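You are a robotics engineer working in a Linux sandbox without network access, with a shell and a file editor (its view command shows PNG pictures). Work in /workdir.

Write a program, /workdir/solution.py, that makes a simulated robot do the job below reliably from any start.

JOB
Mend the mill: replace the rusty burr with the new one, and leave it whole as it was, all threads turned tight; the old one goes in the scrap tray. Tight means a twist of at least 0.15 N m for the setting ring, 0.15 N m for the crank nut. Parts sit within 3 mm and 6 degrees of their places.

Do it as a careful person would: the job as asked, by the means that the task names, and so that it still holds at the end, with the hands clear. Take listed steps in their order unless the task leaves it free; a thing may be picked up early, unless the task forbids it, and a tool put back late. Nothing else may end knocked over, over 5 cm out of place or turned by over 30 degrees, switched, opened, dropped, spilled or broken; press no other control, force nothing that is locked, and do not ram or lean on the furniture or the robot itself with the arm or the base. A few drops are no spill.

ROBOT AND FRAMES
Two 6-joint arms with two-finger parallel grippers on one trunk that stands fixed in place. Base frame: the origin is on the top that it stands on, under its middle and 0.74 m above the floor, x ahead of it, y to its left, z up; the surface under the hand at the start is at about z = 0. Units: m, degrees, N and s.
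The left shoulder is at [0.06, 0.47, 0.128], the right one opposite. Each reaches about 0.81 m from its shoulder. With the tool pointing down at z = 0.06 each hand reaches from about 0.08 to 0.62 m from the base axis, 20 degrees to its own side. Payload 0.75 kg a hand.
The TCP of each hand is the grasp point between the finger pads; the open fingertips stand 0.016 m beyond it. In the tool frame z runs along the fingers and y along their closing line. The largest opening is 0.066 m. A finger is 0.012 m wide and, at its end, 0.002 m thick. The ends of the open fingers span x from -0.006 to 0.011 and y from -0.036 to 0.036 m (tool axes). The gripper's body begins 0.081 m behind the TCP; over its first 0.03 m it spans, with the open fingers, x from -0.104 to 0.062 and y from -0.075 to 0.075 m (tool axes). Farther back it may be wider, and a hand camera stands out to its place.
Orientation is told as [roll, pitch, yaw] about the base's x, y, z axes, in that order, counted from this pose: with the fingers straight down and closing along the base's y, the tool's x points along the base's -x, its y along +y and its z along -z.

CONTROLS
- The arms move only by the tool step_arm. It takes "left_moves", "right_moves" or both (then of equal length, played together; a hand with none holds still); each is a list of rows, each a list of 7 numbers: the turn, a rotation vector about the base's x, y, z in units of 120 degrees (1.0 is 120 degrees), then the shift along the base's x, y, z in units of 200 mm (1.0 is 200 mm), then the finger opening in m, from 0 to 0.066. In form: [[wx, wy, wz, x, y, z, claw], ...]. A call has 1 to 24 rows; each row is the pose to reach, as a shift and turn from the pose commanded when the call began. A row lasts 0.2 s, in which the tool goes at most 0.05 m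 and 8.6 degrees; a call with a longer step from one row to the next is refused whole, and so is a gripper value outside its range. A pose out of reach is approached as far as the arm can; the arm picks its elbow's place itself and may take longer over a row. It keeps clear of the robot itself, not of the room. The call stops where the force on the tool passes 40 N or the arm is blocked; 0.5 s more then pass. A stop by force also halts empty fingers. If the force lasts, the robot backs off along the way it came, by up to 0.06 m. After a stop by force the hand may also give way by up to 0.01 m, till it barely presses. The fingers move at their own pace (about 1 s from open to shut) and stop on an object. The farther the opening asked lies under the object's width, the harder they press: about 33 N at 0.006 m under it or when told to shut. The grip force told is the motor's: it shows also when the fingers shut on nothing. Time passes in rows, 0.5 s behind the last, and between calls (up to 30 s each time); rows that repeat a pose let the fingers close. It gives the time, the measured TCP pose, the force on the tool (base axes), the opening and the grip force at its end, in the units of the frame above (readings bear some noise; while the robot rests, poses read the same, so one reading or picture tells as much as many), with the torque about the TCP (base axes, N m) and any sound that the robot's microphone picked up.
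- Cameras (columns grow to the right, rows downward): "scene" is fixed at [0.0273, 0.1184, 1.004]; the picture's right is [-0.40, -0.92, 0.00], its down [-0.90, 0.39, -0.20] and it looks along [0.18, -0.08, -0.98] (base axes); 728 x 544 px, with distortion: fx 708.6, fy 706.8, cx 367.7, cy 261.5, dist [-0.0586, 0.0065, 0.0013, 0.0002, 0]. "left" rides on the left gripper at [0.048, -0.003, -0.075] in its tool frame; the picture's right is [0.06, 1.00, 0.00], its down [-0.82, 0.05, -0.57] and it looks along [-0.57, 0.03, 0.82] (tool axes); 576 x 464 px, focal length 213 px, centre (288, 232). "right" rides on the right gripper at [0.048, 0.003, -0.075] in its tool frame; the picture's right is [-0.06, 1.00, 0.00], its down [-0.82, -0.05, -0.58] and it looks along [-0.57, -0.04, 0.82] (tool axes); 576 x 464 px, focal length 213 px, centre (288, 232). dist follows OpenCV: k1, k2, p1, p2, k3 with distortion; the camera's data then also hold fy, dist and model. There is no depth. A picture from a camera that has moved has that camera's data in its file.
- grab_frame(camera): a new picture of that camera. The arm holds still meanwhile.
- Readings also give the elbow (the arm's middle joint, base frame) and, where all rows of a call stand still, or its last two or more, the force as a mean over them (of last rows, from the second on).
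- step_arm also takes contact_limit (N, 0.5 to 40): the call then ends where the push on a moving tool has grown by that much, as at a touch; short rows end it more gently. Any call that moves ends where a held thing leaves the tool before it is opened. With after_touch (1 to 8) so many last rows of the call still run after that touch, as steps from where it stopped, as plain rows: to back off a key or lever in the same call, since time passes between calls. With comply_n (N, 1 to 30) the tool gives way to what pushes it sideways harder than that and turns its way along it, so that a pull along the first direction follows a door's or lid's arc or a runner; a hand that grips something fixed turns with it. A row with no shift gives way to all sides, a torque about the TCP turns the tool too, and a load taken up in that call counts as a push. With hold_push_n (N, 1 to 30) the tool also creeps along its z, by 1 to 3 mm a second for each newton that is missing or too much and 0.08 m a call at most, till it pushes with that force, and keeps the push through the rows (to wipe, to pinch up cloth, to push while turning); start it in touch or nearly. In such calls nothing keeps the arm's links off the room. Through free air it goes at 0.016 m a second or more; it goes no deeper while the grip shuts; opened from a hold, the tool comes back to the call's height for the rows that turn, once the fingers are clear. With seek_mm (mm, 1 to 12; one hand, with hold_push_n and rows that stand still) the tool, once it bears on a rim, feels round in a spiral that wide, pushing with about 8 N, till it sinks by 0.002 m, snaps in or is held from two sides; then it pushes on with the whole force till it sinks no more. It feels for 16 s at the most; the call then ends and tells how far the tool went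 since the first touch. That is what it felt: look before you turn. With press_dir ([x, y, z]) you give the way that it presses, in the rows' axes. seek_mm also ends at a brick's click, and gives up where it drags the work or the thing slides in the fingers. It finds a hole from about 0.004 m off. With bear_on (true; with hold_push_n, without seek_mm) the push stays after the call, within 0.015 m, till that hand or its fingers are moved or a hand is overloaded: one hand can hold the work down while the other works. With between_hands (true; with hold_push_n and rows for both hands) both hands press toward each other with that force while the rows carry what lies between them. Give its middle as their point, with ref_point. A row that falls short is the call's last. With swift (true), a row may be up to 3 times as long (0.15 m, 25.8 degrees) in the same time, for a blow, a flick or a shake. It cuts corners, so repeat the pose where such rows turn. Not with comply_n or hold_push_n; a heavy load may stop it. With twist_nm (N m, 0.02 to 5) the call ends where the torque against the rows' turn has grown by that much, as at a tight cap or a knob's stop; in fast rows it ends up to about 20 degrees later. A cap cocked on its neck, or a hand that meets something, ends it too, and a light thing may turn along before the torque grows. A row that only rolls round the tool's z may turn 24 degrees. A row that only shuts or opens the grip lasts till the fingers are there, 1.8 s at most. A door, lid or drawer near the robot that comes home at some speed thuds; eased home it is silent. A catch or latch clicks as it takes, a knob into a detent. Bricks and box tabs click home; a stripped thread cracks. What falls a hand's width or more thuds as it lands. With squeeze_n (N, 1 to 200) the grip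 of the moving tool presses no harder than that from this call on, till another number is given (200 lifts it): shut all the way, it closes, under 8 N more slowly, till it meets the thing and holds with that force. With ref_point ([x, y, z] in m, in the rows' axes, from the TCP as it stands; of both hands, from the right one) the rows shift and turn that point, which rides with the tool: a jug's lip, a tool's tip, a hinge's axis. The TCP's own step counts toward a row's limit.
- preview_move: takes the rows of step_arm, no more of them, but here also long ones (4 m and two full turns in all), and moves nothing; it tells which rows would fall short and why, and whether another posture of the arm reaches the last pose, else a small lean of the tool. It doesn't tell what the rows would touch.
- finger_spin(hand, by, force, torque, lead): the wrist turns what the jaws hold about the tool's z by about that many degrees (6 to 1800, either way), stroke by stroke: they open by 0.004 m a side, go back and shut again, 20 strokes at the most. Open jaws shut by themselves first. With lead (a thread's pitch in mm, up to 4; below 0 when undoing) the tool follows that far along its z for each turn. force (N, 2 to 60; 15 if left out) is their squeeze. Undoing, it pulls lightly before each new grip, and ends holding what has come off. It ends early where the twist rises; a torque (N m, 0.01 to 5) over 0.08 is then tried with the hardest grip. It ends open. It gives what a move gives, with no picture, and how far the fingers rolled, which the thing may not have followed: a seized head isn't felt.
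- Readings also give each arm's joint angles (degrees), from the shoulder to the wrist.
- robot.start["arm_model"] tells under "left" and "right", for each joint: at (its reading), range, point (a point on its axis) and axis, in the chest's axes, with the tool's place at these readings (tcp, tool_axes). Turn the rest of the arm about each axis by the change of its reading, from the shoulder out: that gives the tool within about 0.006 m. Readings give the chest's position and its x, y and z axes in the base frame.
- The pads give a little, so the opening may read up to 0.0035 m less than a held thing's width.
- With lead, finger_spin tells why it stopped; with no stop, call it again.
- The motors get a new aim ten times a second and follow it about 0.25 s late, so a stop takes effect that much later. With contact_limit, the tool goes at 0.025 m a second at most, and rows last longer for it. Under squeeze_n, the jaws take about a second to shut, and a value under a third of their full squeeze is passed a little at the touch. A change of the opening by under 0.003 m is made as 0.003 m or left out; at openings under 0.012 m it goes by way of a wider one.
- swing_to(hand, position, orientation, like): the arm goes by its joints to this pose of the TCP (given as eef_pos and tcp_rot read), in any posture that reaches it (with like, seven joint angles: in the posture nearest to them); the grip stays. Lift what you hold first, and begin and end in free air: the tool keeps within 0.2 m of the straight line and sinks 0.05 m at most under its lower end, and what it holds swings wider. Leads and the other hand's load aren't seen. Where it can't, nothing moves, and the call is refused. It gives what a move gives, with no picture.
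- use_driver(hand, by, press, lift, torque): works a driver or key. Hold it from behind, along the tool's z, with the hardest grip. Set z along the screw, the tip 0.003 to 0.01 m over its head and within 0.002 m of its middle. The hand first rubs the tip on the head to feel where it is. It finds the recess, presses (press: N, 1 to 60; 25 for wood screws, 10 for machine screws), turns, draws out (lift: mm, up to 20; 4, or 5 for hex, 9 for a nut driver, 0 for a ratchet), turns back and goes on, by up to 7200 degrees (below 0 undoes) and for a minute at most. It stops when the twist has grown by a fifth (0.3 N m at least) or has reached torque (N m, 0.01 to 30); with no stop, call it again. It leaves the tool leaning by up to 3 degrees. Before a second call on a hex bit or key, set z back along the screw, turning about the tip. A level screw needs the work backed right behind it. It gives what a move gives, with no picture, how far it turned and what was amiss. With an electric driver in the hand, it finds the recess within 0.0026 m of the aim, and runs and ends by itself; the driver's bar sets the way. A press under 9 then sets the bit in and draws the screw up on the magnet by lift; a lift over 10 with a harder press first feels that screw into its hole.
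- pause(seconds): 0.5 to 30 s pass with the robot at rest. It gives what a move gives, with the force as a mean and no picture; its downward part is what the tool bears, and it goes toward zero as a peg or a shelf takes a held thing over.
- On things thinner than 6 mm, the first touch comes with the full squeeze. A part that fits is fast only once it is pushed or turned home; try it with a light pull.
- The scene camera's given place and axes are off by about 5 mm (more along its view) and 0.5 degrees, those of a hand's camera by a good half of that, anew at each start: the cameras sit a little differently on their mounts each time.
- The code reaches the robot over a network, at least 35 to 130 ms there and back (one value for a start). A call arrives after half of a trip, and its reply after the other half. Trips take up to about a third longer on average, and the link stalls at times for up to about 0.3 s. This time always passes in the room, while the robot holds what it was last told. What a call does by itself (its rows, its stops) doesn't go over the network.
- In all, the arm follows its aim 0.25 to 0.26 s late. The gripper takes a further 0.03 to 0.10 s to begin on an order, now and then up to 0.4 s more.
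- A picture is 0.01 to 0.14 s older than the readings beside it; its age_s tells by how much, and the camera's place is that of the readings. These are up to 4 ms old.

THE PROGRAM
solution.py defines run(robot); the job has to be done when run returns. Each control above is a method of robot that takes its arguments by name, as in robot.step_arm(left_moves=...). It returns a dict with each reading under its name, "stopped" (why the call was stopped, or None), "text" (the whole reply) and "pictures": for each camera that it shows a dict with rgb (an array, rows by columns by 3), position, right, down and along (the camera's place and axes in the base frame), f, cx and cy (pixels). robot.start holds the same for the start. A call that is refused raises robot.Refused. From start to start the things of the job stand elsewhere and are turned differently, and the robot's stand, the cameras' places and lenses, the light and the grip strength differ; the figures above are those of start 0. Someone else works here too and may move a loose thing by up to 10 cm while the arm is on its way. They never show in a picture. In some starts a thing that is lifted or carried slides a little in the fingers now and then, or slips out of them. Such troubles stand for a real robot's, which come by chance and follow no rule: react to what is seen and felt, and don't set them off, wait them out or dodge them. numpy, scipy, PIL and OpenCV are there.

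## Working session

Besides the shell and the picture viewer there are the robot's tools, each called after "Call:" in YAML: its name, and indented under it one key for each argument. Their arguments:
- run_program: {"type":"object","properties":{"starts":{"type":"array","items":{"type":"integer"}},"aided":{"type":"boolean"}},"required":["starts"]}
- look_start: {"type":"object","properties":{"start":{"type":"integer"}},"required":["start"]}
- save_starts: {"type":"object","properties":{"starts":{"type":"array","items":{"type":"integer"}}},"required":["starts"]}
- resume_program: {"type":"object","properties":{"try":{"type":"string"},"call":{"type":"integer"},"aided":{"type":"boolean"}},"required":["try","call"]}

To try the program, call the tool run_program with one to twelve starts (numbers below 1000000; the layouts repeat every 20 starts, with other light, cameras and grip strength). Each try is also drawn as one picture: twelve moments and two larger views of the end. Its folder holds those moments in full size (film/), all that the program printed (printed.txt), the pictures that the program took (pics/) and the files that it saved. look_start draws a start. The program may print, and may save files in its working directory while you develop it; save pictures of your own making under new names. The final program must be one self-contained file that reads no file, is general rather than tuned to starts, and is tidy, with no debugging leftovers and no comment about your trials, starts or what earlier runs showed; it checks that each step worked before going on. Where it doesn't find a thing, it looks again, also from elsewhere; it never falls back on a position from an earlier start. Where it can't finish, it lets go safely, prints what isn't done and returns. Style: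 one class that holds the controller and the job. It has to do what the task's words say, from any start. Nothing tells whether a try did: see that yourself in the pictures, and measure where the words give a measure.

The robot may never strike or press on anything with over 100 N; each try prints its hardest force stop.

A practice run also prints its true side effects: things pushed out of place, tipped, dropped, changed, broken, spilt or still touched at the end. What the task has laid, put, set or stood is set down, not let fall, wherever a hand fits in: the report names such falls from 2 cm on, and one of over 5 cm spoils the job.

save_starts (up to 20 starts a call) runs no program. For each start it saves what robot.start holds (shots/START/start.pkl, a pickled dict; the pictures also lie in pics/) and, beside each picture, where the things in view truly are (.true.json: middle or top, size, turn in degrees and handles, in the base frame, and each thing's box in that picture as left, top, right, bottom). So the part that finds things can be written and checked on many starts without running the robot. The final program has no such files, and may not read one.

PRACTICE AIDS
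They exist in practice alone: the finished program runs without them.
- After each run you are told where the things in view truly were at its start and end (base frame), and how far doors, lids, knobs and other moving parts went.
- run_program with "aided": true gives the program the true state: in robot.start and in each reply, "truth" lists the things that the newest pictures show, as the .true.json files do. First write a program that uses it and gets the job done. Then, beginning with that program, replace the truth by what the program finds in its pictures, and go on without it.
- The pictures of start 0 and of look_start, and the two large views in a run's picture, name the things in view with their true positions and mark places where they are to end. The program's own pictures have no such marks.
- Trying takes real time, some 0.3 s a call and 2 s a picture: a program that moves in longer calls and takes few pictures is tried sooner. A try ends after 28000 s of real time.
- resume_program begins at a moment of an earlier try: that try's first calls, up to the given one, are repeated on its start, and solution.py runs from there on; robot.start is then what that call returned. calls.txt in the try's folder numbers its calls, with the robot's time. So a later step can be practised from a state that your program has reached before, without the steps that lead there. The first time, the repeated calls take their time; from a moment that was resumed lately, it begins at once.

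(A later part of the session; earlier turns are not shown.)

```bash
cd /workdir; ls; wc -l src/*.py; cat src/p1_head.py
```

```text
__pycache__
dev
pics
runs
shots
solution.py
solution_047.py
src
src_028
src_033
src_034
src_038
src_046
src_047
start0
v
  176 src/p1_head.py
  269 src/p2_arm.py
  152 src/p3_vision.py
  279 src/p4_find.py
  812 src/p5_job.py
 1688 total
"""Mend the spice mill: swap its rusty burr for the new one and build it up again.

The right hand takes the mill apart, parks the parts on the board and puts them back; the left hand
lifts the rusty burr into the scrap tray. Things are found by fitting the outlines of simple solids
to the edges in the pictures. Every view of the mill also refines a calibration of the arm that
looks, since the motors' readings alone are off by more than the parts' play.

Poses are 4 x 4 matrices in the base frame; lengths are in metres and angles in radians, except in
the tables of shapes, which are in millimetres. A thing's frame lies in the middle of its foot.
"""
import cv2
import numpy as np
from scipy.spatial.transform import Rotation

MM = 1e-3
DEG = np.pi / 180


def frame(x=0.0, y=0.0, z=0.0, yaw=0.0):
    """An upright pose."""
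    return twist([x, y, z, 0.0, 0.0, yaw])


def twist(six):
    """The pose that has a shift and a rotation vector."""
    pose = np.eye(4)
    pose[:3, :3] = cv2.Rodrigues(np.array(six[3:], float))[0]
    pose[:3, 3] = six[:3]
    return pose


def gap(start, end):
    """The shift and rotation vector from one pose to another, in the first one's axes."""
    between = np.linalg.solve(start, end)
    return np.r_[between[:3, 3], Rotation.from_matrix(between[:3, :3]).as_rotvec()]


def apply(pose, points):
    """Points of a frame, told in the frame that its pose is given in."""
    return points @ pose[:3, :3].T + pose[:3, 3]


def wrap(angle):
    """The same direction within half a turn of zero."""
    return (angle + np.pi) % (2 * np.pi) - np.pi


def heading(pose):
    """The direction of a pose's x axis, seen from above."""
    return np.arctan2(pose[1, 0], pose[0, 0])


def tilt_of(pose):
    """How far a pose's z axis is from pointing up."""
    return np.arccos(np.clip(pose[2, 2], -1.0, 1.0))


def lathe(*profile, x=0.0, y=0.0):
    """The corners of a round solid from its (radius, height) pairs."""
    turn = np.exp(2j * np.pi * np.arange(40) / 40)
    return np.concatenate([np.c_[x + r * turn.real, y + r * turn.imag, np.full(40, z)] for r, z in profile]) * MM


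def slab(half_x, half_y, low, high, corner=0.0, x=0.0):
    """The corners of a block, rounded at its upright edges if asked."""
    rim = lathe((corner, low), (corner, high))[::1 if corner else 40]
    return np.concatenate([rim + np.array([x + i * (half_x - corner), j * (half_y - corner), 0]) * MM
                           for i in (-1, 1) for j in (-1, 1)])


def level_grid(half_x, half_y, z):
    """Points two millimetres apart on a level rectangle."""
    grid = np.meshgrid(np.arange(-half_x, half_x + 1, 2), np.arange(-half_y, half_y + 1, 2), z)
    return np.stack(grid, -1).reshape(-1, 3) * MM


# A shape is a list of convex pieces from the bottom up: (colour, how it looks against what lies
# around it, corners). Pieces of one colour show no edge against each other.
DARK, LIGHT, ANY, HIDING = 1, -1, 0, None
BURR = [('flutes', ANY, lathe((17.3, 0), (17.3, 1.5), (10, 20))),
        ('flutes', ANY, lathe((9.5, 20), (9.5, 42))),
        ('top', ANY, lathe((9.5, 42))),
        ('bore', DARK, lathe((5.5, 42)))]
SHAPES = {
    'mill': [('wood', DARK, slab(60, 60, 0.8, 9)),
             ('wood', DARK, slab(50, 50, 9, 61.5)),
             ('wood', DARK, slab(57, 57, 61.5, 66.5)),
             ('wood', HIDING, lathe((25, 68), (36, 82), (46.7, 96))),
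             ('wood', DARK, lathe((46.7, 96))),
             ('bowl', DARK, lathe((43.7, 96))),
             ('shaft', HIDING, lathe((5, 90), (5, 137), (4, 149)))],
    'tip': [('steel', ANY, lathe((2.5, 150), (2.5, 158.8), (1.5, 160)))],
    'rusty burr': BURR,
    'new burr': BURR,
    'spring': [('coil', ANY, lathe((7.2, 1.2), (7.2, 15))),
               ('bore', ANY, lathe((5.3, 14.3)))],
    'ring': [('side', ANY, lathe((15, 0), (15, 10))),
             ('top', ANY, lathe((14.8, 10))),
             ('bore', ANY, lathe((5.2, 10)))],
    'crank': [('iron', DARK, lathe((9.5, 0), (9.5, 12))),
              ('iron', DARK, slab(44, 5.5, 7, 12, x=44)),
              ('bore', ANY, lathe((4.6, 12))),
              ('knob', ANY, lathe((5, 13), (9.5, 22), (12, 31), (7, 40), x=82))],
    'nut': [('brass', ANY, lathe((8, 0), (8, 11))),
            ('brass', ANY, lathe((12.3, 11), (12.3, 20))),
            ('dome', ANY, lathe((12.1, 20), (8, 22.6)))],
    'board': [('white', LIGHT, slab(110, 90, 8, 8, corner=12))],
    'pegs': [('peg', ANY, lathe((4, 8), (4, 17), y=y)) for y in (-43, 43)],
    'tray': [('teal', ANY, slab(55, 45, 24, 24, corner=12))],
}
FINGER = np.array([(11, 0, 16), (11, 3, 16), (-6, 0, 16), (-6, 3, 16),
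                   (22, 0, -70), (22, 60, -70), (-22, 0, -70), (-22, 60, -70)]) * MM

# For each part: its foot's height in the mill, the grasp point's height over its foot, its width
# there, and the squeeze in N that it is carried with.
SEAT = {'rusty burr': 0.070, 'new burr': 0.070, 'spring': 0.112, 'ring': 0.127, 'crank': 0.137, 'nut': 0.149}
GRASP = {'rusty burr': 0.044, 'new burr': 0.044, 'spring': 0.019, 'ring': 0.015, 'crank': 0.018, 'nut': 0.023}
WIDTH = {'rusty burr': 0.0187, 'new burr': 0.0187, 'spring': 0.0153, 'ring': 0.029, 'crank': 0.0188, 'nut': 0.0228}
SQUEEZE = {'rusty burr': 25, 'new burr': 25, 'spring': 12, 'ring': 25, 'crank': 25, 'nut': 25}
# Ways in which a standing part may lean on the board's edge or on a peg.
TILTS = [twist([0, 0, 0, 16 * DEG * np.cos(way), 16 * DEG * np.sin(way), 0]) for way in np.arange(8) * 45 * DEG]
# Ways in which a part may lie after a fall: its turn about its x and its y axis in degrees.
FALLS = {'rusty burr': [(0, 101)], 'new burr': [(0, 101)], 'spring': [(0, 90)], 'ring': [],
         'crank': [(78, 0), (-78, 0)], 'nut': [(0, 71), (0, 90), (0, 180)]}
FALLEN = 40 * DEG
# A fallen part is turned by so much at a time. The hand's body allows more than half of that as a forward slant.
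MOST_TURN = 86 * DEG
FORWARD_SHARE = 0.57
COIL_PITCH = 2.6 * MM
# Ways in which a part may slide in the fingers: forward and up in millimetres, and its tilt in degrees.
SLIDES = [(3, 0, 0), (-3, 0, 0), (6, 0, 0), (-6, 0, 0), (0, -3, 0), (0, -6, 0),
          (0, 0, 6), (0, 0, -6), (0, 0, 12), (0, 0, -12)]
# How far the threaded parts rise per radian, and how far they turn from their seat till they are free.
LEAD = {'ring': 1.5 * MM / (2 * np.pi), 'nut': 0.8 * MM / (2 * np.pi)}
THREAD = {'ring': 3 * 2 * np.pi, 'nut': 6 * 2 * np.pi}
# They run down their threads under this squeeze; a harder one would rock the mill when the hand has to lean.
LIGHT_SQUEEZE = 10
# The nut drags the crank round as it tightens, so the crank is first set this far ahead of its place.
CRANK_LEAD = 4 * DEG
# Upright posts (x, y, radius, top) that stand for a thing when the hand needs room.
POSTS = {'rusty burr': [(0, 0, 17.5, 10), (0, 0, 10, 42)], 'new burr': [(0, 0, 17.5, 10), (0, 0, 10, 42)],
         'spring': [(0, 0, 8, 16)], 'ring': [(0, 0, 15, 10)], 'nut': [(0, 0, 12, 23)],
         'crank': [(0, 0, 10, 12), (21, 0, 7, 12), (42, 0, 7, 12), (62, 0, 7, 12), (82, 0, 12, 40)],
         'mill': [(0, 0, 64, 67), (0, 0, 47, 96), (0, 0, 5, 160)] + [(x, y, 29, 67) for x in (-39, 39) for y in (-39, 39)],
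         'board': [(0, 43, 4, 17), (0, -43, 4, 17)]}
TRUNK = (0.0, 0.0, 0.03, 1.0)
HALF_SIZE = {'board': np.array([0.11, 0.09]), 'tray': np.array([0.055, 0.045])}
SHAFT_TOP = 0.160
KNOB = np.array([0.082, 0.0, 0.030])
BOARD_TOP = 0.008
TRAY_FLOOR = 0.004

SIDE = {'left': -1, 'right': 1}
JOINTS = [0, 1, 3, 4, 5, 6]
FINGERS_DOWN = np.diag([-1.0, 1.0, -1.0, 1.0])
FINGERTIP = 0.016
PADS = np.array([0.0, 0.0, 0.009])
WRIST = 0.200
REACH = 0.595
OPEN = 0.066
ROLL_LIMIT = 160 * DEG
ROLL_STEP = 40 * DEG
TRAVEL = 0.235
# Joint by joint: how far the command must lead per N m of the arm's weight, and against friction.
SAG = np.array([0, -0.14, -0.15, 0, -0.5, 0]) * DEG
FRICTION = np.array([0.1, 0.6, 0.2, 0.12, 0.12, 0.0]) * DEG
# The calibration holds, for each arm, 6 joint offsets, 3 compliances and the camera's mount; then
# come x, y and yaw of the mill and of the board. These are the spreads of an arm's values before any look.
ARM_SPREAD = np.r_[[1.5 * DEG] * 6, 0.05 * DEG, 0.1 * DEG, 0.3 * DEG, [3 * MM] * 3, [0.35 * DEG] * 3]
ARM_VALUES = {'left': slice(0, 15), 'right': slice(15, 30)}
PLACE_VALUES = {'mill': slice(30, 33), 'board': slice(33, 36)}
# Where a hand looks from to calibrate: at what, how high and how far back, and its roll, lean and sway in degrees.
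LOOKOUTS = [('mill', 0.25, 0.02, 0, 0, 0), ('mill', 0.23, 0.0, 110, 0, 0), ('mill', 0.22, 0.05, 0, 25, 0),
            ('mill', 0.23, 0.0, -110, 0, 0), ('mill', 0.23, 0.02, -30, 10, 20), ('mill', 0.23, 0.02, 30, 10, -20),
            ('mill', 0.22, 0.0, 0, 0, 0), ('mill', 0.22, 0.16, 0, 0, 0),
            ('board', 0.2, 0.02, 0, 0, 0), ('board', 0.13, -0.05, 140, 0, 0), ('board', 0.12, 0.06, 0, 0, 0)]
```

```bash
cd /workdir; cat src/p2_arm.py
```

```text
class MillMender:
    """The controller of both arms, and the job."""

    def __init__(self, robot):
        self.robot = robot
        self.reading = robot.start
        self.model = {hand: self.arm_model(hand) for hand in SIDE}
        self.mount = {hand: np.linalg.solve(self.read_pose(hand), self.camera_pose(robot.start['pictures'][hand]))
                      for hand in SIDE}
        self.calibration = np.zeros(36)
        self.spread = np.diag(np.r_[ARM_SPREAD, ARM_SPREAD, np.zeros(6)] ** 2)
        self.command = {hand: self.motors(hand) for hand in SIDE}
        self.aim = dict(self.command)
        self.opening = {hand: OPEN for hand in SIDE}
        self.scene_shift = np.zeros(3)
        self.mounted = ['rusty burr', 'spring', 'ring', 'crank', 'nut']
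        self.standing = {}
        self.tray = None
        self.backdrop = None
        self.held = {hand: None for hand in SIDE}
        self.crank_turn = 0.0
        self.unscrewed = {name: 0.0 for name in THREAD}

    # ---- kinematics

    def arm_model(self, hand):
        """An arm's joints as (reading, point, axis) and its tool's pose at these readings."""
        given = self.reading['arm_model'][hand]
        chest = np.array(self.reading['chest position'])
        points, axes = np.array(given['point'])[JOINTS] + chest, np.array(given['axis'])[JOINTS]
        tool = np.eye(4)
        tool[:3, :3] = Rotation.from_matrix(np.array(given['tool_axes']).T).as_matrix()
        tool[:3, 3] = points[5] = given['tcp'] + chest
        axes[5] = tool[:3, 2] * np.sign(axes[5] @ tool[:3, 2])
        return list(zip(np.radians(given['at'])[JOINTS], points, axes / np.linalg.norm(axes, axis=1)[:, None])), tool

    def chain(self, hand, angles):
        """The tool's pose, and the joints' points and axes, at these angles."""
        joints, tool = self.model[hand]
        pose, points, axes = np.eye(4), [], []
        for (rest, point, axis), angle in zip(joints, angles):
            points.append(apply(pose, point))
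            axes.append(pose[:3, :3] @ axis)
            turn = twist(np.r_[0, 0, 0, axis * (angle - rest)])
            turn[:3, 3] = point - turn[:3, :3] @ point
            pose = pose @ turn
        return pose @ tool, np.array(points), np.array(axes)

    def solve(self, hand, goal, angles):
        """The joint angles near the given ones that put the tool at a pose."""
        for _ in range(60):
            pose, points, axes = self.chain(hand, angles)
            miss = (gap(pose, goal).reshape(2, 3) @ pose[:3, :3].T).ravel()
            if np.abs(miss).max() < 1e-6:
                return angles
            step = np.linalg.solve(np.c_[np.cross(axes, pose[:3, 3] - points), axes].T, miss)
            angles = angles + step * min(1, 0.25 / np.abs(step).max())
        raise RuntimeError(f'a pose is out of the {hand} arm\'s reach')

    def load(self, hand, angles):
        """The torques that the arm's own weight puts on its joints."""
        pose, points, axes = self.chain(hand, angles)
        links = ((1, 7.85, points[1] + points[2]), (2, 7.36, points[2] + points[4]), (4, 8.83, points[4] + pose[:3, 3]))
        torques = np.zeros(6)
        for last, weight, ends in links:
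            torques[:last + 1] += (np.cross(ends / 2 - points, (0, 0, -weight)) * axes).sum(1)[:last + 1]
        return torques

    def offsets(self, hand, angles, calibration):
        """How far the joints truly stand from the motors' readings."""
        values = calibration[ARM_VALUES[hand]]
        return values[:6] + np.array([0, values[6], values[7], 0, values[8], 0]) * self.load(hand, angles)

    def true_pose(self, hand, angles, calibration):
        """Where the tool truly is at these readings."""
        return self.chain(hand, angles + self.offsets(hand, angles, calibration))[0]

    def read_pose(self, hand):
        """The tool's pose as the motors tell it."""
        pose = frame(*self.reading[hand + '_eef_pos'])
        pose[:3, :3] = Rotation.from_euler('xyz', self.reading[hand + '_tcp_rot'], degrees=True).as_matrix()
        return pose @ FINGERS_DOWN

    def motors(self, hand):
        """The joints' readings, refined by the tool's pose, which is told more finely."""
        return self.solve(hand, self.read_pose(hand), np.radians(self.reading[hand + '_joint angles'])[JOINTS])

    def tool(self, hand):
        """Where the tool truly is now."""
        return self.true_pose(hand, self.motors(hand), self.calibration)

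    def shoulder(self, hand):
        """The point that an arm's reach counts from."""
        return self.model[hand][0][1][1]

    def bearing(self, hand, pose):
        """The direction from a shoulder to a pose, seen from above."""
        x, y, _ = pose[:3, 3] - self.shoulder(hand)
        return np.arctan2(y, x)

    def distance(self, hand, pose):
        """How far a pose is from a shoulder, seen from above."""
        return np.linalg.norm(pose[:2, 3] - self.shoulder(hand)[:2])

    def can_visit(self, hand, pose):
        """Whether a hand can get over a place on the table, clear of its own shoulder and of the trunk."""
        return 0.14 < self.distance(hand, pose) < 0.62 and np.hypot(*pose[:2, 3]) > 0.12

    def stretch(self, hand, pose):
        """How far the wrist is from the shoulder with the tool at a pose."""
        return np.linalg.norm(apply(pose, np.array([0, 0, -WRIST])) - self.shoulder(hand))

    def reachable(self, hand, pose, pivot=None):
        """A tool pose, leant about a point (the pads' middle unless given) just enough to be in reach."""
        bearing = self.bearing(hand, pose)
        pivot = frame(*(apply(pose, PADS) if pivot is None else pivot), bearing)
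        for lean in np.arange(0, 50, 0.25) * DEG:
            leant = pivot @ twist([0, 0, 0, 0, -lean, 0]) @ np.linalg.solve(pivot, pose)
            if self.stretch(hand, leant) <= REACH:
                return leant
        raise RuntimeError(f'a place is out of the {hand} arm\'s reach')

    def motors_for(self, hand, pose):
        """The readings at which the tool truly has this pose."""
        bearing = self.bearing(hand, pose)
        roll = wrap(bearing - heading(pose @ FINGERS_DOWN))
        angles = self.solve(hand, pose, np.array([SIDE[hand] * bearing, 0.3, 1.2, 0.0, 1.5, SIDE[hand] * roll]))
        angles = angles - self.offsets(hand, angles, self.calibration)
        angles[5] = np.clip(angles[5], -170 * DEG, 170 * DEG)
        return angles

    def is_easy(self, hand, pose):
        """Whether an arm takes a slanted tool pose well within its joints' ranges, and with the wrist bent."""
        if not 0.22 < self.stretch(hand, pose) < REACH or self.distance(hand, pose @ frame(z=-WRIST)) < 0.15:
            return False
        swivel, bend, roll = self.motors_for(hand, pose)[3:]
        return abs(swivel) < 80 * DEG and 25 * DEG < bend < 118 * DEG and abs(roll) < ROLL_LIMIT

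    @staticmethod
    def pointing_down(point, yaw, lean=0.0):
        """A tool pose with the fingers down, leant about their closing line if asked."""
        return frame(*point, yaw) @ twist([0, 0, 0, 0, -lean, 0]) @ FINGERS_DOWN

    # ---- motion

    def call(self, name, **arguments):
        """Use one of the robot's controls and keep its readings."""
        self.reading = getattr(self.robot, name)(**arguments)
        return self.reading

    def rows_between(self, hand, start, end, pace):
        """How many rows it takes to go from one set of joint angles to another."""
        if np.abs(end - start)[:5].max() < 1e-9:
            return max(1, int(np.ceil(abs(end[5] - start[5]) / (22 * DEG))))
        poses = [self.chain(hand, angles)[0] for angles in np.linspace(start, end, 17)]
        parts = np.array([gap(*pair) for pair in zip(poses, poses[1:])]).reshape(16, 2, 3)
        return max(1, int(np.ceil(16 * (np.linalg.norm(parts, axis=2) / (pace, 7.8 * DEG)).max())))

    def drive(self, hand, targets, pace=0.035, rest=0, **options):
        """Run an arm's command through these joint angles, at most pace metres a row."""
        path = [self.command[hand]]
        for target in targets:
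            path += list(np.linspace(path[-1], target, self.rows_between(hand, path[-1], target, pace) + 1)[1:])
        path = path[1:] + path[-1:] * rest
        for first in range(0, len(path), 24):
            start = self.chain(hand, self.command[hand])[0]
            rows, before = [], np.zeros(3)
            for angles in path[first:first + 24]:
                shift, turn = gap(start, self.chain(hand, angles)[0]).reshape(2, 3) @ start[:3, :3].T
                if np.linalg.norm(turn - before) > np.pi:
                    turn = turn * (1 - 2 * np.pi / np.linalg.norm(turn))
                rows.append([*(turn / (120 * DEG)).tolist(), *(shift / 0.2).tolist(), self.opening[hand]])
                before = turn
            reply = self.call('step_arm', **{hand + '_moves': rows}, **options)
            self.command[hand] = angles
            if reply['stopped'] or any('out of reach' in key for key in reply):
                self.command[hand] = self.aim[hand] = self.motors(hand)
                raise RuntimeError(f'the {hand} arm stopped: {reply["stopped"] or "out of reach"}')

    def command_for(self, hand, angles, way=0.0):
        """The command under which the joints come to rest at these angles, arriving from the given way (-1 to 1)."""
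        return angles + SAG * self.load(hand, angles) + way * FRICTION

    def move(self, hand, *poses, **options):
        """Take the tool through true poses."""
        targets, before = [], self.motors(hand)
        for pose in poses:
            angles = self.motors_for(hand, pose)
            targets.append(self.command_for(hand, angles, np.clip((angles - before) / (0.1 * DEG), -1, 1)))
            before = self.aim[hand] = angles
        self.drive(hand, targets, **options)

    @staticmethod
    def line(start, end):
        """Poses along the straight way to the end, a centimetre apart at most."""
        six = gap(start, end)
        return [start @ twist(six * share) for share in np.linspace(0, 1, 2 + int(np.linalg.norm(six[:3]) / 0.01))[1:]]

    def settle(self, hand, pose, tolerance=0.5 * MM):
        """Bring the tool to rest at a pose in free air, correcting what friction leaves over."""
        goal = self.aim[hand] = self.motors_for(hand, pose)
        extra = np.zeros(6)
        for _ in range(8):
            now = self.tool(hand)
            miss = pose[:3, 3] - now[:3, 3]
            if np.hypot(*miss[:2]) < tolerance and abs(miss[2]) < 3 * tolerance and \
                    np.abs(gap(now, pose)[3:]).max() < DEG:
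                break
            before = goal - self.motors(hand)
            way = np.sign(before) * (np.abs(before) > np.array([0.03, 0.05, 0.05, 0.08, 0.08, 0.5]) * DEG)
            self.drive(hand, [self.command_for(hand, goal, way) + extra], rest=1)
            extra = extra + 0.5 * np.clip(goal - self.motors(hand), -0.2 * DEG, 0.2 * DEG)

    def ease(self, hand):
        """Take the lead against friction out of the command, so that the arm bears on nothing."""
        eased = self.command_for(hand, self.aim[hand])
        if not np.allclose(eased, self.command[hand], atol=1e-5):
            self.drive(hand, [eased])

    def roll(self, hand, angle):
        """Turn the tool about its own axis, anticlockwise seen from above."""
        relaxed = self.command_for(hand, self.aim[hand])
        turn = np.array([0, 0, 0, 0, 0, -SIDE[hand] * angle])
        self.aim[hand] = self.aim[hand] + turn
        self.drive(hand, [relaxed, relaxed + turn][np.allclose(relaxed, self.command[hand], atol=1e-5):], rest=1)

    def fingers(self, hand, opening, **options):
        """Open or shut the fingers."""
        self.opening[hand] = min(opening, OPEN)
        self.drive(hand, [self.command[hand]], **options)

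    def swing(self, hand, angles):
        """Swing an arm by its joints till its command is at these angles."""
        goal = self.chain(hand, angles)[0] @ FINGERS_DOWN
        reply = self.call('swing_to', hand=hand, position=goal[:3, 3].tolist(),
                          orientation=Rotation.from_matrix(goal[:3, :3]).as_euler('xyz', degrees=True).tolist(),
                          like=np.degrees(np.insert(angles, 2, 0.0)).tolist())
        self.command[hand] = self.motors(hand) if reply['stopped'] else angles

    def renew(self, hand):
        """Give an arm in free air its command anew, since rows only count from it and it strays over many calls."""
        self.swing(hand, self.command[hand])

    def rise(self, hand, height):
        """Lift the tool straight up to a height, unless it is there."""
        start = self.tool(hand)
        if start[2, 3] < height - 5 * MM:
            end = frame(z=height - start[2, 3]) @ start
            self.move(hand, *(self.reachable(hand, pose) for pose in self.line(start, end)[::-2][::-1]), pace=0.025)

    def travel(self, hand, pose):
        """Go to a pose from above, high enough to pass over the mill if the way leads near it."""
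        start = self.tool(hand)
        track = np.linspace(start[:2, 3], pose[:2, 3], 12)
        near = np.linalg.norm(track - self.mill()[:2, 3], axis=1).min() < 0.16
        height = max(TRAVEL if near else 0.115, min(start[2, 3], pose[2, 3]))
        self.rise(hand, height)
        self.renew(hand)
        above = self.reachable(hand, frame(z=max(0.0, height - pose[2, 3])) @ pose)
        self.move(hand, above, *(self.reachable(hand, step) for step in self.line(above, pose)[::-3][::-1]))

    def park(self, hand):
        """Put an arm aside, out of the other's way and out of the scene camera's sight."""
        self.rise(hand, TRAVEL)
        self.aim[hand] = self.motors_for(hand, self.pointing_down(self.shoulder(hand) + (0.28, 0.0, 0.13), 0.0))
        self.swing(hand, self.command_for(hand, self.aim[hand]))
```

```bash
cd /workdir; cat src/p3_vision.py src/p4_find.py
```

```text
    # ---- outlines and edges

    @staticmethod
    def project(view, points):
        """The pixels at which a view shows points of the base frame."""
        local = (points - view['pose'][:3, 3]) @ view['pose'][:3, :3]
        depth = np.maximum(local[..., 2], 2 * MM)
        x, y = local[..., 0] / depth, local[..., 1] / depth
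        if view['dist'] is not None:
            k1, k2, p1, p2, k3 = view['dist']
            r2 = x * x + y * y
            gain = 1 + r2 * (k1 + r2 * (k2 + r2 * k3))
            x, y = (x * gain + 2 * p1 * x * y + p2 * (r2 + 2 * x * x),
                    y * gain + 2 * p2 * x * y + p1 * (r2 + 2 * y * y))
        return np.stack([x, y], -1) * view['focal'] + view['centre']

    @staticmethod
    def back_project(view, pixels, height):
        """The points at this height that a view shows at these pixels."""
        flat = (np.reshape(pixels, (-1, 1, 2)) - view['centre']) / view['focal']
        if view['dist'] is not None:
            flat = cv2.undistortPoints(flat, np.eye(3), np.array(view['dist']))
        rays = np.c_[flat[:, 0], np.ones(len(flat))] @ view['pose'][:3, :3].T
        eye = view['pose'][:3, 3]
        return eye + rays * ((height - eye[2]) / np.minimum(rays[:, 2], -1e-3))[:, None]

    def hull(self, view, points):
        """A convex solid's outline in a view: its corners, their pixels and the sides' outward normals."""
        pixels = self.project(view, points)
        order = cv2.convexHull(pixels.astype(np.float32), returnPoints=False)[:, 0]
        sides = np.roll(pixels[order], -1, 0) - pixels[order]
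        normals = sides[:, ::-1] * (1, -1) / (np.hypot(*sides.T)[:, None] + 1e-9)
        return order, pixels[order], normals

    @staticmethod
    def outside(hull, pixels):
        """How far pixels lie outside a hull; below zero they are in it."""
        _, corners, normals = hull
        return (pixels @ normals.T - (corners * normals).sum(1)).max(1)

    def outline(self, view, shape, pose):
        """Samples along the edges that a view should show: points of the shape, normals and contrasts."""
        hulls = [self.hull(view, apply(pose, corners)) for _, _, corners in shape]
        size = np.array(view['image'].shape[1::-1])
        samples = []
        for index, (colour, contrast, corners) in enumerate(shape):
            if contrast is HIDING:
                continue
            order, pixels, normals = hulls[index]
            along = np.r_[0, np.cumsum(np.hypot(*(np.roll(pixels, -1, 0) - pixels).T))]
            marks = np.interp(np.arange(0.5, along[-1], np.clip(along[-1] / 250, 1.5, 5)), along, np.arange(len(along)))
            side, share = marks.astype(int), (marks % 1)[:, None]
            points = corners[order[side]] * (1 - share) + corners[np.roll(order, -1)[side]] * share
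            pixels = self.project(view, apply(pose, points))
            shown = ((pixels > 4) & (pixels < size - 5)).all(1)
            for other, hull in enumerate(hulls):
                if other != index and shape[other][0] == colour:
                    shown &= self.outside(hull, pixels) > -0.3
                elif other > index:
                    shown &= self.outside(hull, pixels) > 1.2
            for hull in view['covered']:
                shown &= self.outside(hull, pixels) > 1.5
            samples.append(np.c_[points, normals[side], np.full(len(side), contrast)][shown])
        samples = np.concatenate(samples)
        return samples[:, :3], samples[:, 3:5], samples[:, 5]

    @staticmethod
    def edges(view, pixels, normals, contrasts, reach):
        """The nearest clear edge along each normal: its pixel, and whether there is one."""
        steps = np.arange(-reach - 1.5, reach + 1.51, 0.25)
        lines = pixels[:, None] + steps[:, None] * normals[:, None]
        across = normals[:, None, ::-1] * (-1, 1)
        colours = sum(cv2.remap(view['image'], (lines + side * across).astype(np.float32), None, cv2.INTER_LINEAR,
                                borderMode=cv2.BORDER_REPLICATE) for side in (-1, 0, 1)) / 3
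        change = colours[:, 6:] - colours[:, :-6]
        strength = np.where(contrasts[:, None] == ANY, np.sqrt((change ** 2).mean(2)),
                            contrasts[:, None] * change.mean(2))
        relative = strength / (colours[:, 3:-3].mean(2) + 25)
        steps, rows = steps[3:-3], np.arange(len(pixels))
        peaks = (strength[:, 2:-2] >= strength[:, :-4]) & (strength[:, 2:-2] >= strength[:, 4:])
        best = (relative[:, 2:-2] * peaks * np.exp(-0.4 * (steps[2:-2] / reach) ** 2)).argmax(1) + 2
        before, top, after = (strength[rows, best + shift] for shift in (-2, 0, 2))
        offset = steps[best] + np.clip(0.25 * (before - after) / np.minimum(before - 2 * top + after, -1e-6), -0.5, 0.5)
        return pixels + offset[:, None] * normals, peaks[rows, best - 2] & (relative[rows, best] > 0.06)

    def fit(self, views, shape, guess, spread, reaches=(4, 3, 2, 1.5), start=None):
        """Fit a shape to the edges in some views, given the guess's covariance in the shape's axes.

        Returns the pose, the share of the outline that lies on edges, and the pose's covariance.
        """
        prior = np.linalg.inv(spread)
        six = np.zeros(6) if start is None else gap(guess, start)
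        for reach in reaches:
            found, total = [], 0
            for view in views:
                pose = guess @ twist(six)
                points, normals, contrasts = self.outline(view, shape, pose)
                if len(points):
                    pixels, clear = self.edges(view, self.project(view, apply(pose, points)), normals, contrasts, reach)
                    found.append((view, points[clear], normals[clear], pixels[clear]))
                    total += len(points)
            if total < 15:
                return guess, 0.0, spread

            def misses(change):
                moved = guess @ twist(change)
                return np.concatenate([((self.project(view, apply(moved, points)) - pixels) * normals).sum(1)
                                       for view, points, normals, pixels in found])

            miss = misses(six)
            slope = np.stack([(misses(six + step) - miss) / 1e-5 for step in np.eye(6) * 1e-5], 1)
            for scale in (reach, reach / 2, reach / 3, reach / 4, reach / 4):
                weighted = slope.T / (1 + (miss / scale) ** 2) / (0.3 * reach ** 2) ** 2
                information = prior + weighted @ slope
                change = -np.linalg.solve(information, weighted @ miss + prior @ six)
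                six, miss = six + change, miss + slope @ change
            matched = (np.abs(miss) < 0.7).sum()
        return guess @ twist(six), matched / total, np.linalg.inv(information)

    @staticmethod
    def edge_fields(view, blur):
        """A view's edge directions as complex numbers: signed by brightness, and unsigned at twice the angle."""
        if blur not in view['fields']:
            image = cv2.GaussianBlur(np.log(view['image'] + 25), (0, 0), blur)
            slope = (cv2.Sobel(image, -1, 1, 0) + 1j * cv2.Sobel(image, -1, 0, 1)) / 8 * blur
            signed = slope.mean(2)
            view['fields'][blur] = np.stack([signed / (np.abs(signed) + 0.04),
                                             (slope ** 2).mean(2) / ((np.abs(slope) ** 2).mean(2) + 0.03 ** 2)])
        return view['fields'][blur]

    def scan(self, view, shape, guess, span, turns=(0.0,), blur=1.0):
        """Slide and turn a shape over the level round a guess; returns (score, pose) of each tile, the best first."""
        fields = self.edge_fields(view, blur)
        step = blur * np.linalg.norm(guess[:3, 3] - view['pose'][:3, 3]) / view['focal'][0]
        tiles = int(np.ceil(span / (10 * step)))
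        middles = (np.arange(tiles) * 2 + 1 - tiles) * span / tiles
        ticks = np.arange(-(span / tiles // step), span / tiles // step + 1) * step
        shifts = np.stack(np.meshgrid(ticks, ticks, 0.0), -1).reshape(-1, 3)
        results = [(0.0, guess)]
        for start in (frame(x, y) @ guess @ frame(yaw=turn) for x in middles for y in middles for turn in turns):
            points, normals, contrasts = self.outline(view, shape, start)
            if len(points) < 15:
                continue
            points, normals, contrasts = (item[::1 + len(item) // 150] for item in (points, normals, contrasts))
            pixels = self.project(view, apply(start, points) + shifts[:, None]).round().astype(int)
            ways = normals[:, 0] - 1j * normals[:, 1]
            seen = fields[(contrasts == ANY).astype(int), pixels[..., 1].clip(0, fields.shape[1] - 1),
                          pixels[..., 0].clip(0, fields.shape[2] - 1)]
            scores = (seen * np.where(contrasts == ANY, ways ** 2, ways * contrasts)).real.sum(1) / (len(ways) + 8)
            results.append((scores.max(), frame(*shifts[scores.argmax()]) @ start))
        return sorted(results, key=lambda result: -result[0])

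    # ---- looking

    @staticmethod
    def camera_pose(picture):
        """A camera's pose as its picture tells it."""
        pose = frame(*picture['position'])
        axes = np.array([picture['right'], picture['down'], picture['along']])
        pose[:3, :3] = Rotation.from_matrix(axes.T).as_matrix()
        return pose

    def look(self, camera):
        """Take a picture; returns a view."""
        picture = self.robot.grab_frame(camera=camera)['pictures'][camera]
        view = {'camera': camera, 'image': picture['rgb'].astype(np.float32), 'dist': picture.get('dist'),
                'focal': np.array([picture['f'], picture.get('fy', picture['f'])]),
                'centre': np.array([picture['cx'], picture['cy']]) - 0.5,
                'pose': frame(*self.scene_shift) @ self.camera_pose(picture), 'covered': [], 'fields': {}}
        if camera in SIDE:
            told = self.camera_pose(picture) @ np.linalg.inv(self.mount[camera])
            view['motors'] = self.solve(camera, told, self.motors(camera))
            view['width'] = self.reading[camera + '_width']
            self.place_camera(view)
        return view

    def true_camera(self, view, calibration):
        """Where the hand's camera truly was for a view."""
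        hand = view['camera']
        return (self.true_pose(hand, view['motors'], calibration) @ self.mount[hand]
                @ twist(calibration[ARM_VALUES[hand]][9:]))

    def place_camera(self, view):
        """Give a hand's view its calibrated pose, and the outlines of the fingers that cover it."""
        view['tool'] = self.true_pose(view['camera'], view['motors'], self.calibration)
        view['pose'] = self.true_camera(view, self.calibration)
        view['covered'] = [self.hull(view, apply(view['tool'], (FINGER + (0, view['width'] / 2, 0)) * (1, side, 1)))
                           for side in (-1, 1)]

    def behind(self, view, things):
        """A view in which these things, given as (name, pose), cover what lies behind them."""
        hulls = [self.hull(view, apply(pose, corners)) for name, pose in things for _, _, corners in SHAPES[name]]
        return {**view, 'covered': view['covered'] + hulls}

    def place(self, name, calibration=None):
        """The pose of the mill or the board."""
        x, y, yaw = (self.calibration if calibration is None else calibration)[PLACE_VALUES[name]]
        return frame(x, y, 0.0, yaw)

    def mill(self):
        """The mill's pose."""
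        return self.place('mill')

    def set_place(self, name, pose):
        """Note that the mill or the board stands about at a new pose."""
        values = PLACE_VALUES[name]
        self.calibration[values] = *pose[:2, 3], heading(pose)
        self.spread[values] = self.spread[:, values] = 0.0
        self.spread[values, values] = np.diag([4 * MM, 4 * MM, 1.5 * DEG]) ** 2

    def seat(self, name):
        """A part's pose in the mill."""
        risen = LEAD[name] * np.clip(self.unscrewed[name], 0.0, THREAD[name]) if name in THREAD else 0.0
        return self.mill() @ frame(z=SEAT[name] + risen, yaw=self.crank_turn if name == 'crank' else 0.0)

    def mill_shape(self):
        """The mill with its parts; of these, only the threaded ones sit truly enough to be fitted."""
        shape = list(SHAPES['mill'])
        for name in self.mounted:
            place = np.linalg.solve(self.mill(), self.seat(name))
            for colour, contrast, corners in SHAPES[name]:
                fitted = name in THREAD and colour != 'bore'
                shape.append((name + colour, contrast if fitted else HIDING, apply(place, corners)))
        return shape if 'nut' in self.mounted else shape + SHAPES['tip']

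    def past_load(self, view):
        """A hand's view in which the held part covers what lies behind it."""
        held = self.held[view['camera']]
        return self.behind(view, [(held[0], view['tool'] @ held[1])] if held else [])

    def track(self, view, name, shift=0.0, turn=0.0):
        """Refine the arm's calibration and the pose of the mill or the board from a hand's view.

        The shift and turn say how far the thing may have gone since it was last seen. Returns the share of
        its outline that showed, or zero if the view was of no use.
        """
        self.place_camera(view)
        hand, guess = view['camera'], self.place(name)
        drift = np.zeros(36)
        drift[ARM_VALUES[hand]], drift[PLACE_VALUES[name]] = 0.01 * ARM_SPREAD, (shift, shift, turn)
        spread = self.spread + np.diag(drift ** 2)
        slope = np.zeros((6, 36))
        for index in np.r_[ARM_VALUES[hand], PLACE_VALUES[name]]:
            other = self.calibration + 1e-5 * np.eye(36)[index]
            slope[:, index] = gap(guess, view['pose'] @ np.linalg.solve(self.true_camera(view, other),
                                                                        self.place(name, other))) / 1e-5
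        joints = slope[:, ARM_VALUES[hand]][:, :6]
        expected = (slope @ spread @ slope.T + joints @ joints.T * (0.03 * DEG) ** 2
                    + np.diag(np.repeat([0.15 * MM, 0.05 * DEG], 3) ** 2))
        shape = self.mill_shape() if name == 'mill' else SHAPES[name]
        pose, quality, after = self.match(self.past_load(view), shape, guess, expected)
        surprise = gap(guess, pose) @ np.linalg.solve(expected, gap(guess, pose))
        self.note(name, view, pose, quality, surprise=surprise)
        if quality < 0.45 or surprise > 80:
            return 0.0
        gain = spread @ slope.T @ np.linalg.inv(expected)
        self.calibration = self.calibration + gain @ gap(guess, pose)
        self.spread = spread - gain @ (expected - after) @ gain.T
        self.place_camera(view)
        return quality

    def match(self, view, shape, guess, spread):
        """Fit a big shape from several starts, as many as the guess's covariance calls for; returns the best fit."""
        sigma = np.sqrt(np.diag(spread))
        span = 3 * np.hypot(*sigma[:2]) + 3 * MM
        turns = np.arange(-(sigma[5] // DEG), sigma[5] // DEG + 1) * 3 * DEG
        loose = spread + np.diag(np.repeat([1 * MM, 0.3 * DEG], 3) ** 2)
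        starts = [self.fit([view], shape, guess, loose, (6, 4, 2))[0]]
        tilts = [(0, 0)] + [(-1, -1), (-1, 1), (1, -1), (1, 1)] * int(sigma[3:5].max() > DEG)
        for tilt in tilts:
            scanned = self.scan(view, shape, guess @ twist([0, 0, 0, *(sigma[3:5] * tilt), 0]), span, turns,
                                blur=2.0 if span > 0.015 else 1.0)[0][1]
            starts.append(self.fit([view], shape, scanned, loose, (8, 6, 4, 3) if span > 0.015 else (3, 2))[0])
        return max((self.fit([view], shape, guess, spread, (2, 1.5), start) for start in starts),
                   key=lambda result: result[1])

    def watch(self, hand, name='mill'):
        """Look at the mill or the board from where the hand is and follow it if it has moved; returns the view."""
        view = self.look(hand)
        if not (self.track(view, name, 2 * MM, 2.5 * DEG) or self.track(view, name, 0.02, 6 * DEG)):
            raise RuntimeError(f'the {name} is not where it was')
        return view

    def calibrate(self, hand):
        """Look at the mill and the board from several sides, till the arm knows where its tool truly is.

        One view that is read wrongly can spoil the rest, so poor results are worked out again in other orders.
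        """
        before, looks, qualities = (self.calibration, self.spread), [], []
        for name, height, back, roll, lean, sway in LOOKOUTS:
            if name == 'mill' or hand == 'right':
                above = frame(*self.place(name)[:2, 3], height, self.bearing(hand, self.place(name)))
                self.move(hand, self.reachable(hand, above @ twist([-back, 0, 0, sway * DEG, -lean * DEG, 0])
                                               @ frame(yaw=roll * DEG) @ FINGERS_DOWN), rest=1)
                looks.append((self.look(hand), name))
                qualities.append(self.track(*looks[-1]))
        results = [(np.mean(qualities), self.calibration, self.spread)]
        while len(results) < 5 and max(result[0] for result in results) < 0.75:
            self.calibration, self.spread = before
            looks = looks[2:] + looks[:2]
            results.append((np.mean([self.track(*look) for look in looks]), self.calibration, self.spread))
        quality, self.calibration, self.spread = max(results, key=lambda result: result[0])
        if quality < 0.5:
            self.calibration, self.spread = before
            raise RuntimeError(f'the {hand} hand does not see the mill well')

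    def blobs(self, view, mask, height, least):
        """The places at this height of a mask's patches that cover at least some area, the largest first."""
        _, _, stats, middles = cv2.connectedComponentsWithStats(
            cv2.morphologyEx(mask.astype(np.uint8), cv2.MORPH_OPEN, np.ones((3, 3), np.uint8)))
        places = self.back_project(view, middles, height)
        pixel_sizes = np.linalg.norm(places - view['pose'][:3, 3], axis=1) / view['focal'][0]
        areas = stats[:, cv2.CC_STAT_AREA] * pixel_sizes ** 2
        return [places[index] for index in np.argsort(-areas)
                if index and areas[index] > least and np.abs(places[index, :2] - (0.25, 0)).max() < 0.55]

    def spot(self, view, name):
        """Search a view for the mill, the board or the tray by colour and outline; returns its pose or None."""
        red, green, blue = np.log(cv2.blur(view['image'], (3, 3)) + 10).transpose(2, 0, 1)
        lit = green > np.percentile(green, 40)
        if name != 'mill':
            tint = blue - red if name == 'board' else green - red
            mask = (tint - np.median(tint[lit]) > 0.15) & lit if name == 'board' else tint - np.median(tint[lit]) > 0.2
            places = self.blobs(view, mask, 0.01, 0.012 if name == 'board' else 0.003)[:3]
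            span, guesses = 0.025, [frame(*place[:2], 0.0, yaw) for place in places for yaw in np.arange(45) * 4 * DEG]
        elif self.tray is None:
            knobs = self.blobs(view, red - green > 0.75, SEAT['crank'] + KNOB[2], 1e-4)[:3]
            span, guesses = 0.008, [frame(*knob[:2], 0.0, yaw) @ frame(-KNOB[0])
                                    for knob in knobs for yaw in np.arange(90) * 4 * DEG]
        else:
            span, guesses = 0.12, [self.mill() @ frame(yaw=turn) for turn in np.arange(-11, 12) * 4 * DEG]
        scores = [self.scan(view, SHAPES[name], guess, span, blur=2.0)[0] for guess in guesses]
        if not scores:
            return None
        guess = max(scores, key=lambda result: result[0])[1]
        spread = np.diag([0.01, 0.01, 0.005, 0.5 * DEG, 0.5 * DEG, 4 * DEG]) ** 2
        pose, quality, _ = self.fit([view], SHAPES[name], guess, spread, (5, 3, 2))
        self.note(name, view, pose, quality)
        return frame(*pose[:2, 3], 0.0, heading(pose)) if quality > 0.45 else None

    def search(self, view, name, guess, span):
        """The likeliest places of a standing part round a guess, as (score, pose), the best first."""
        turns = [0.0] if name != 'crank' else np.arange(72) * 5 * DEG if span > 0.05 else np.arange(-4, 5) * 3 * DEG
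        spread = np.diag([2 * MM, 2 * MM, 3 * MM, 3 * DEG, 3 * DEG, 5 * DEG]) ** 2
        found = []
        for score, pose in self.scan(view, SHAPES[name], guess, span, turns)[:10]:
            starts = [(score, pose)]
            if name.endswith('burr'):
                leaning = (self.scan(view, SHAPES[name], pose @ tilt, 0.014)[0] for tilt in TILTS)
                starts.append(max(((0.85 * score, pose) for score, pose in leaning), key=lambda result: result[0]))
            for score, pose in starts:
                pose, quality, _ = self.fit([view], SHAPES[name], pose, spread, (2, 1.5))
                found.append((score * quality, pose))
        return sorted(found, key=lambda result: -result[0])

    def changes(self, view):
        """The places on the table where the scene camera shows something else than at first."""
        change = np.log((cv2.blur(view['image'], (3, 3)) + 15) / (cv2.blur(self.backdrop, (3, 3)) + 15))
        mask = np.abs(change - np.median(change, (0, 1))).max(2) > 0.15
        return [frame(*place) for place in self.blobs(view, mask, 0.012, 0.8e-4)]

    def merit(self, views, shape, pose, quality):
        """A score by which fits of different shapes compare; one that sinks into the ground counts for little."""
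        agreement = np.mean([self.scan(view, shape, pose, 1 * MM)[0][0] for view in views])
        sunk = max(0.0, (self.grounded(pose) - pose)[2, 3])
        return quality * agreement * np.exp(-(sunk / 0.005) ** 2)

    def fit_fallen(self, views, name, place):
        """The best fit of a part that lies on its side or on its head round a place, as (merit, pose)."""
        spread = np.diag([2 * MM, 2 * MM, 1.5 * MM, 3 * DEG, 3 * DEG, 8 * DEG]) ** 2
        span, blur = (0.05, 2.0) if name == 'crank' else (0.025, 1.4)
        results = [(0.0, place)]
        for roll, pitch in FALLS[name]:
            stance = twist([0, 0, 0, roll * DEG, pitch * DEG, 0])
            low, high = np.percentile(apply(stance, self.corners(name)), (0, 100), axis=0)
            stance = frame(*-(low + high)[:2] / 2, -low[2]) @ stance
            shape = [(name, contrast, apply(stance, corners)) for _, contrast, corners in SHAPES[name]]
            turns = np.arange(0, 360 if pitch < 180 else 1, 15) * DEG
            for view in views:
                for _, start in self.scan(view, shape, place, span, turns, blur)[:4]:
                    pose, quality, _ = self.fit(views, shape, start, spread, (6, 4, 3, 2, 1.5))
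                    if name == 'spring':
                        pose = max(pose, pose @ frame(yaw=np.pi / 2), key=lambda way: self.stripes(views[-1], way))
                    results.append((self.merit(views, shape, pose, quality), pose @ stance))
        return max(results, key=lambda result: result[0])

    def stripes(self, view, pose):
        """How clearly coils show across a pose's x axis; a lying spring's outline alone is all but square."""
        grid = level_grid(24, 24, 48) / 4
        grey = cv2.remap(view['image'], self.project(view, apply(pose, grid))[None].astype(np.float32), None,
                         cv2.INTER_LINEAR)[0].mean(1)
        ways = np.exp(1j * np.arange(-20, 21, 5) * DEG)
        waves = np.exp(2j * np.pi / COIL_PITCH * np.c_[ways.real, ways.imag] @ grid[:, :2].T)
        return np.abs(waves @ (grey - grey.mean())).max()

    @staticmethod
    def corners(name):
        """All corners of a part."""
        return np.concatenate([corners for _, _, corners in SHAPES[name]])

    def sits(self, view, name):
        """Whether a hand's view shows the topmost part at its seat. One view tells its height only roughly."""
        spread = np.diag([1 * MM, 1 * MM, 2 * MM, 1 * DEG, 3 * DEG, 3 * DEG]) ** 2
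        pose, quality, _ = self.fit([view], SHAPES[name], self.seat(name), spread)
        self.note('sits ' + name, view, pose, quality, change=gap(self.seat(name), pose))
        return quality > 0.35 and (np.abs(gap(self.seat(name), pose)[:3]) < np.array([3, 3, 8]) * MM).all()

    def pixels_of(self, view, points):
        """The rows and columns of those points that a view shows clear of what covers it."""
        pixels = self.project(view, points)
        shown = ((pixels > 0) & (pixels < np.array(view['image'].shape[1::-1]) - 1)).all(1)
        for hull in view['covered']:
            shown &= self.outside(hull, pixels) > 5
        return tuple(pixels[shown].round().astype(int).T[::-1])

    def is_bare(self, view, posts):
        """Whether a hand's view shows the board bare round these posts, apart from what is known to stand there."""
        grid = apply(self.place('board'), level_grid(104, 84, 8))
        grid = grid[(np.linalg.norm(grid[:, None, :2] - posts[:, :2], axis=2) < posts[:, 2] + 0.014).any(1)]
        view = self.behind(self.past_load(view), [('pegs', self.place('board')), *self.standing.items()])
        sharp = np.abs(self.edge_fields(view, 1.0)[1][self.pixels_of(view, grid)]) > 0.85
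        self.note('bare', None, None, 0, odd=sharp.sum(), of=len(sharp))
        return sharp.sum() < 8

    def is_scrapped(self):
        """Whether the scene camera shows something rusty in the teal tray."""
        view = self.look('scene')
        red, green, _ = np.log(view['image'][self.pixels_of(view, apply(self.tray, level_grid(48, 38, 14)))] + 10).T
        rusty = red - green - np.median(red - green) > 0.4
        self.note('scrapped', None, None, 0, odd=rusty.sum(), of=len(rusty))
        return rusty.sum() > 60
```

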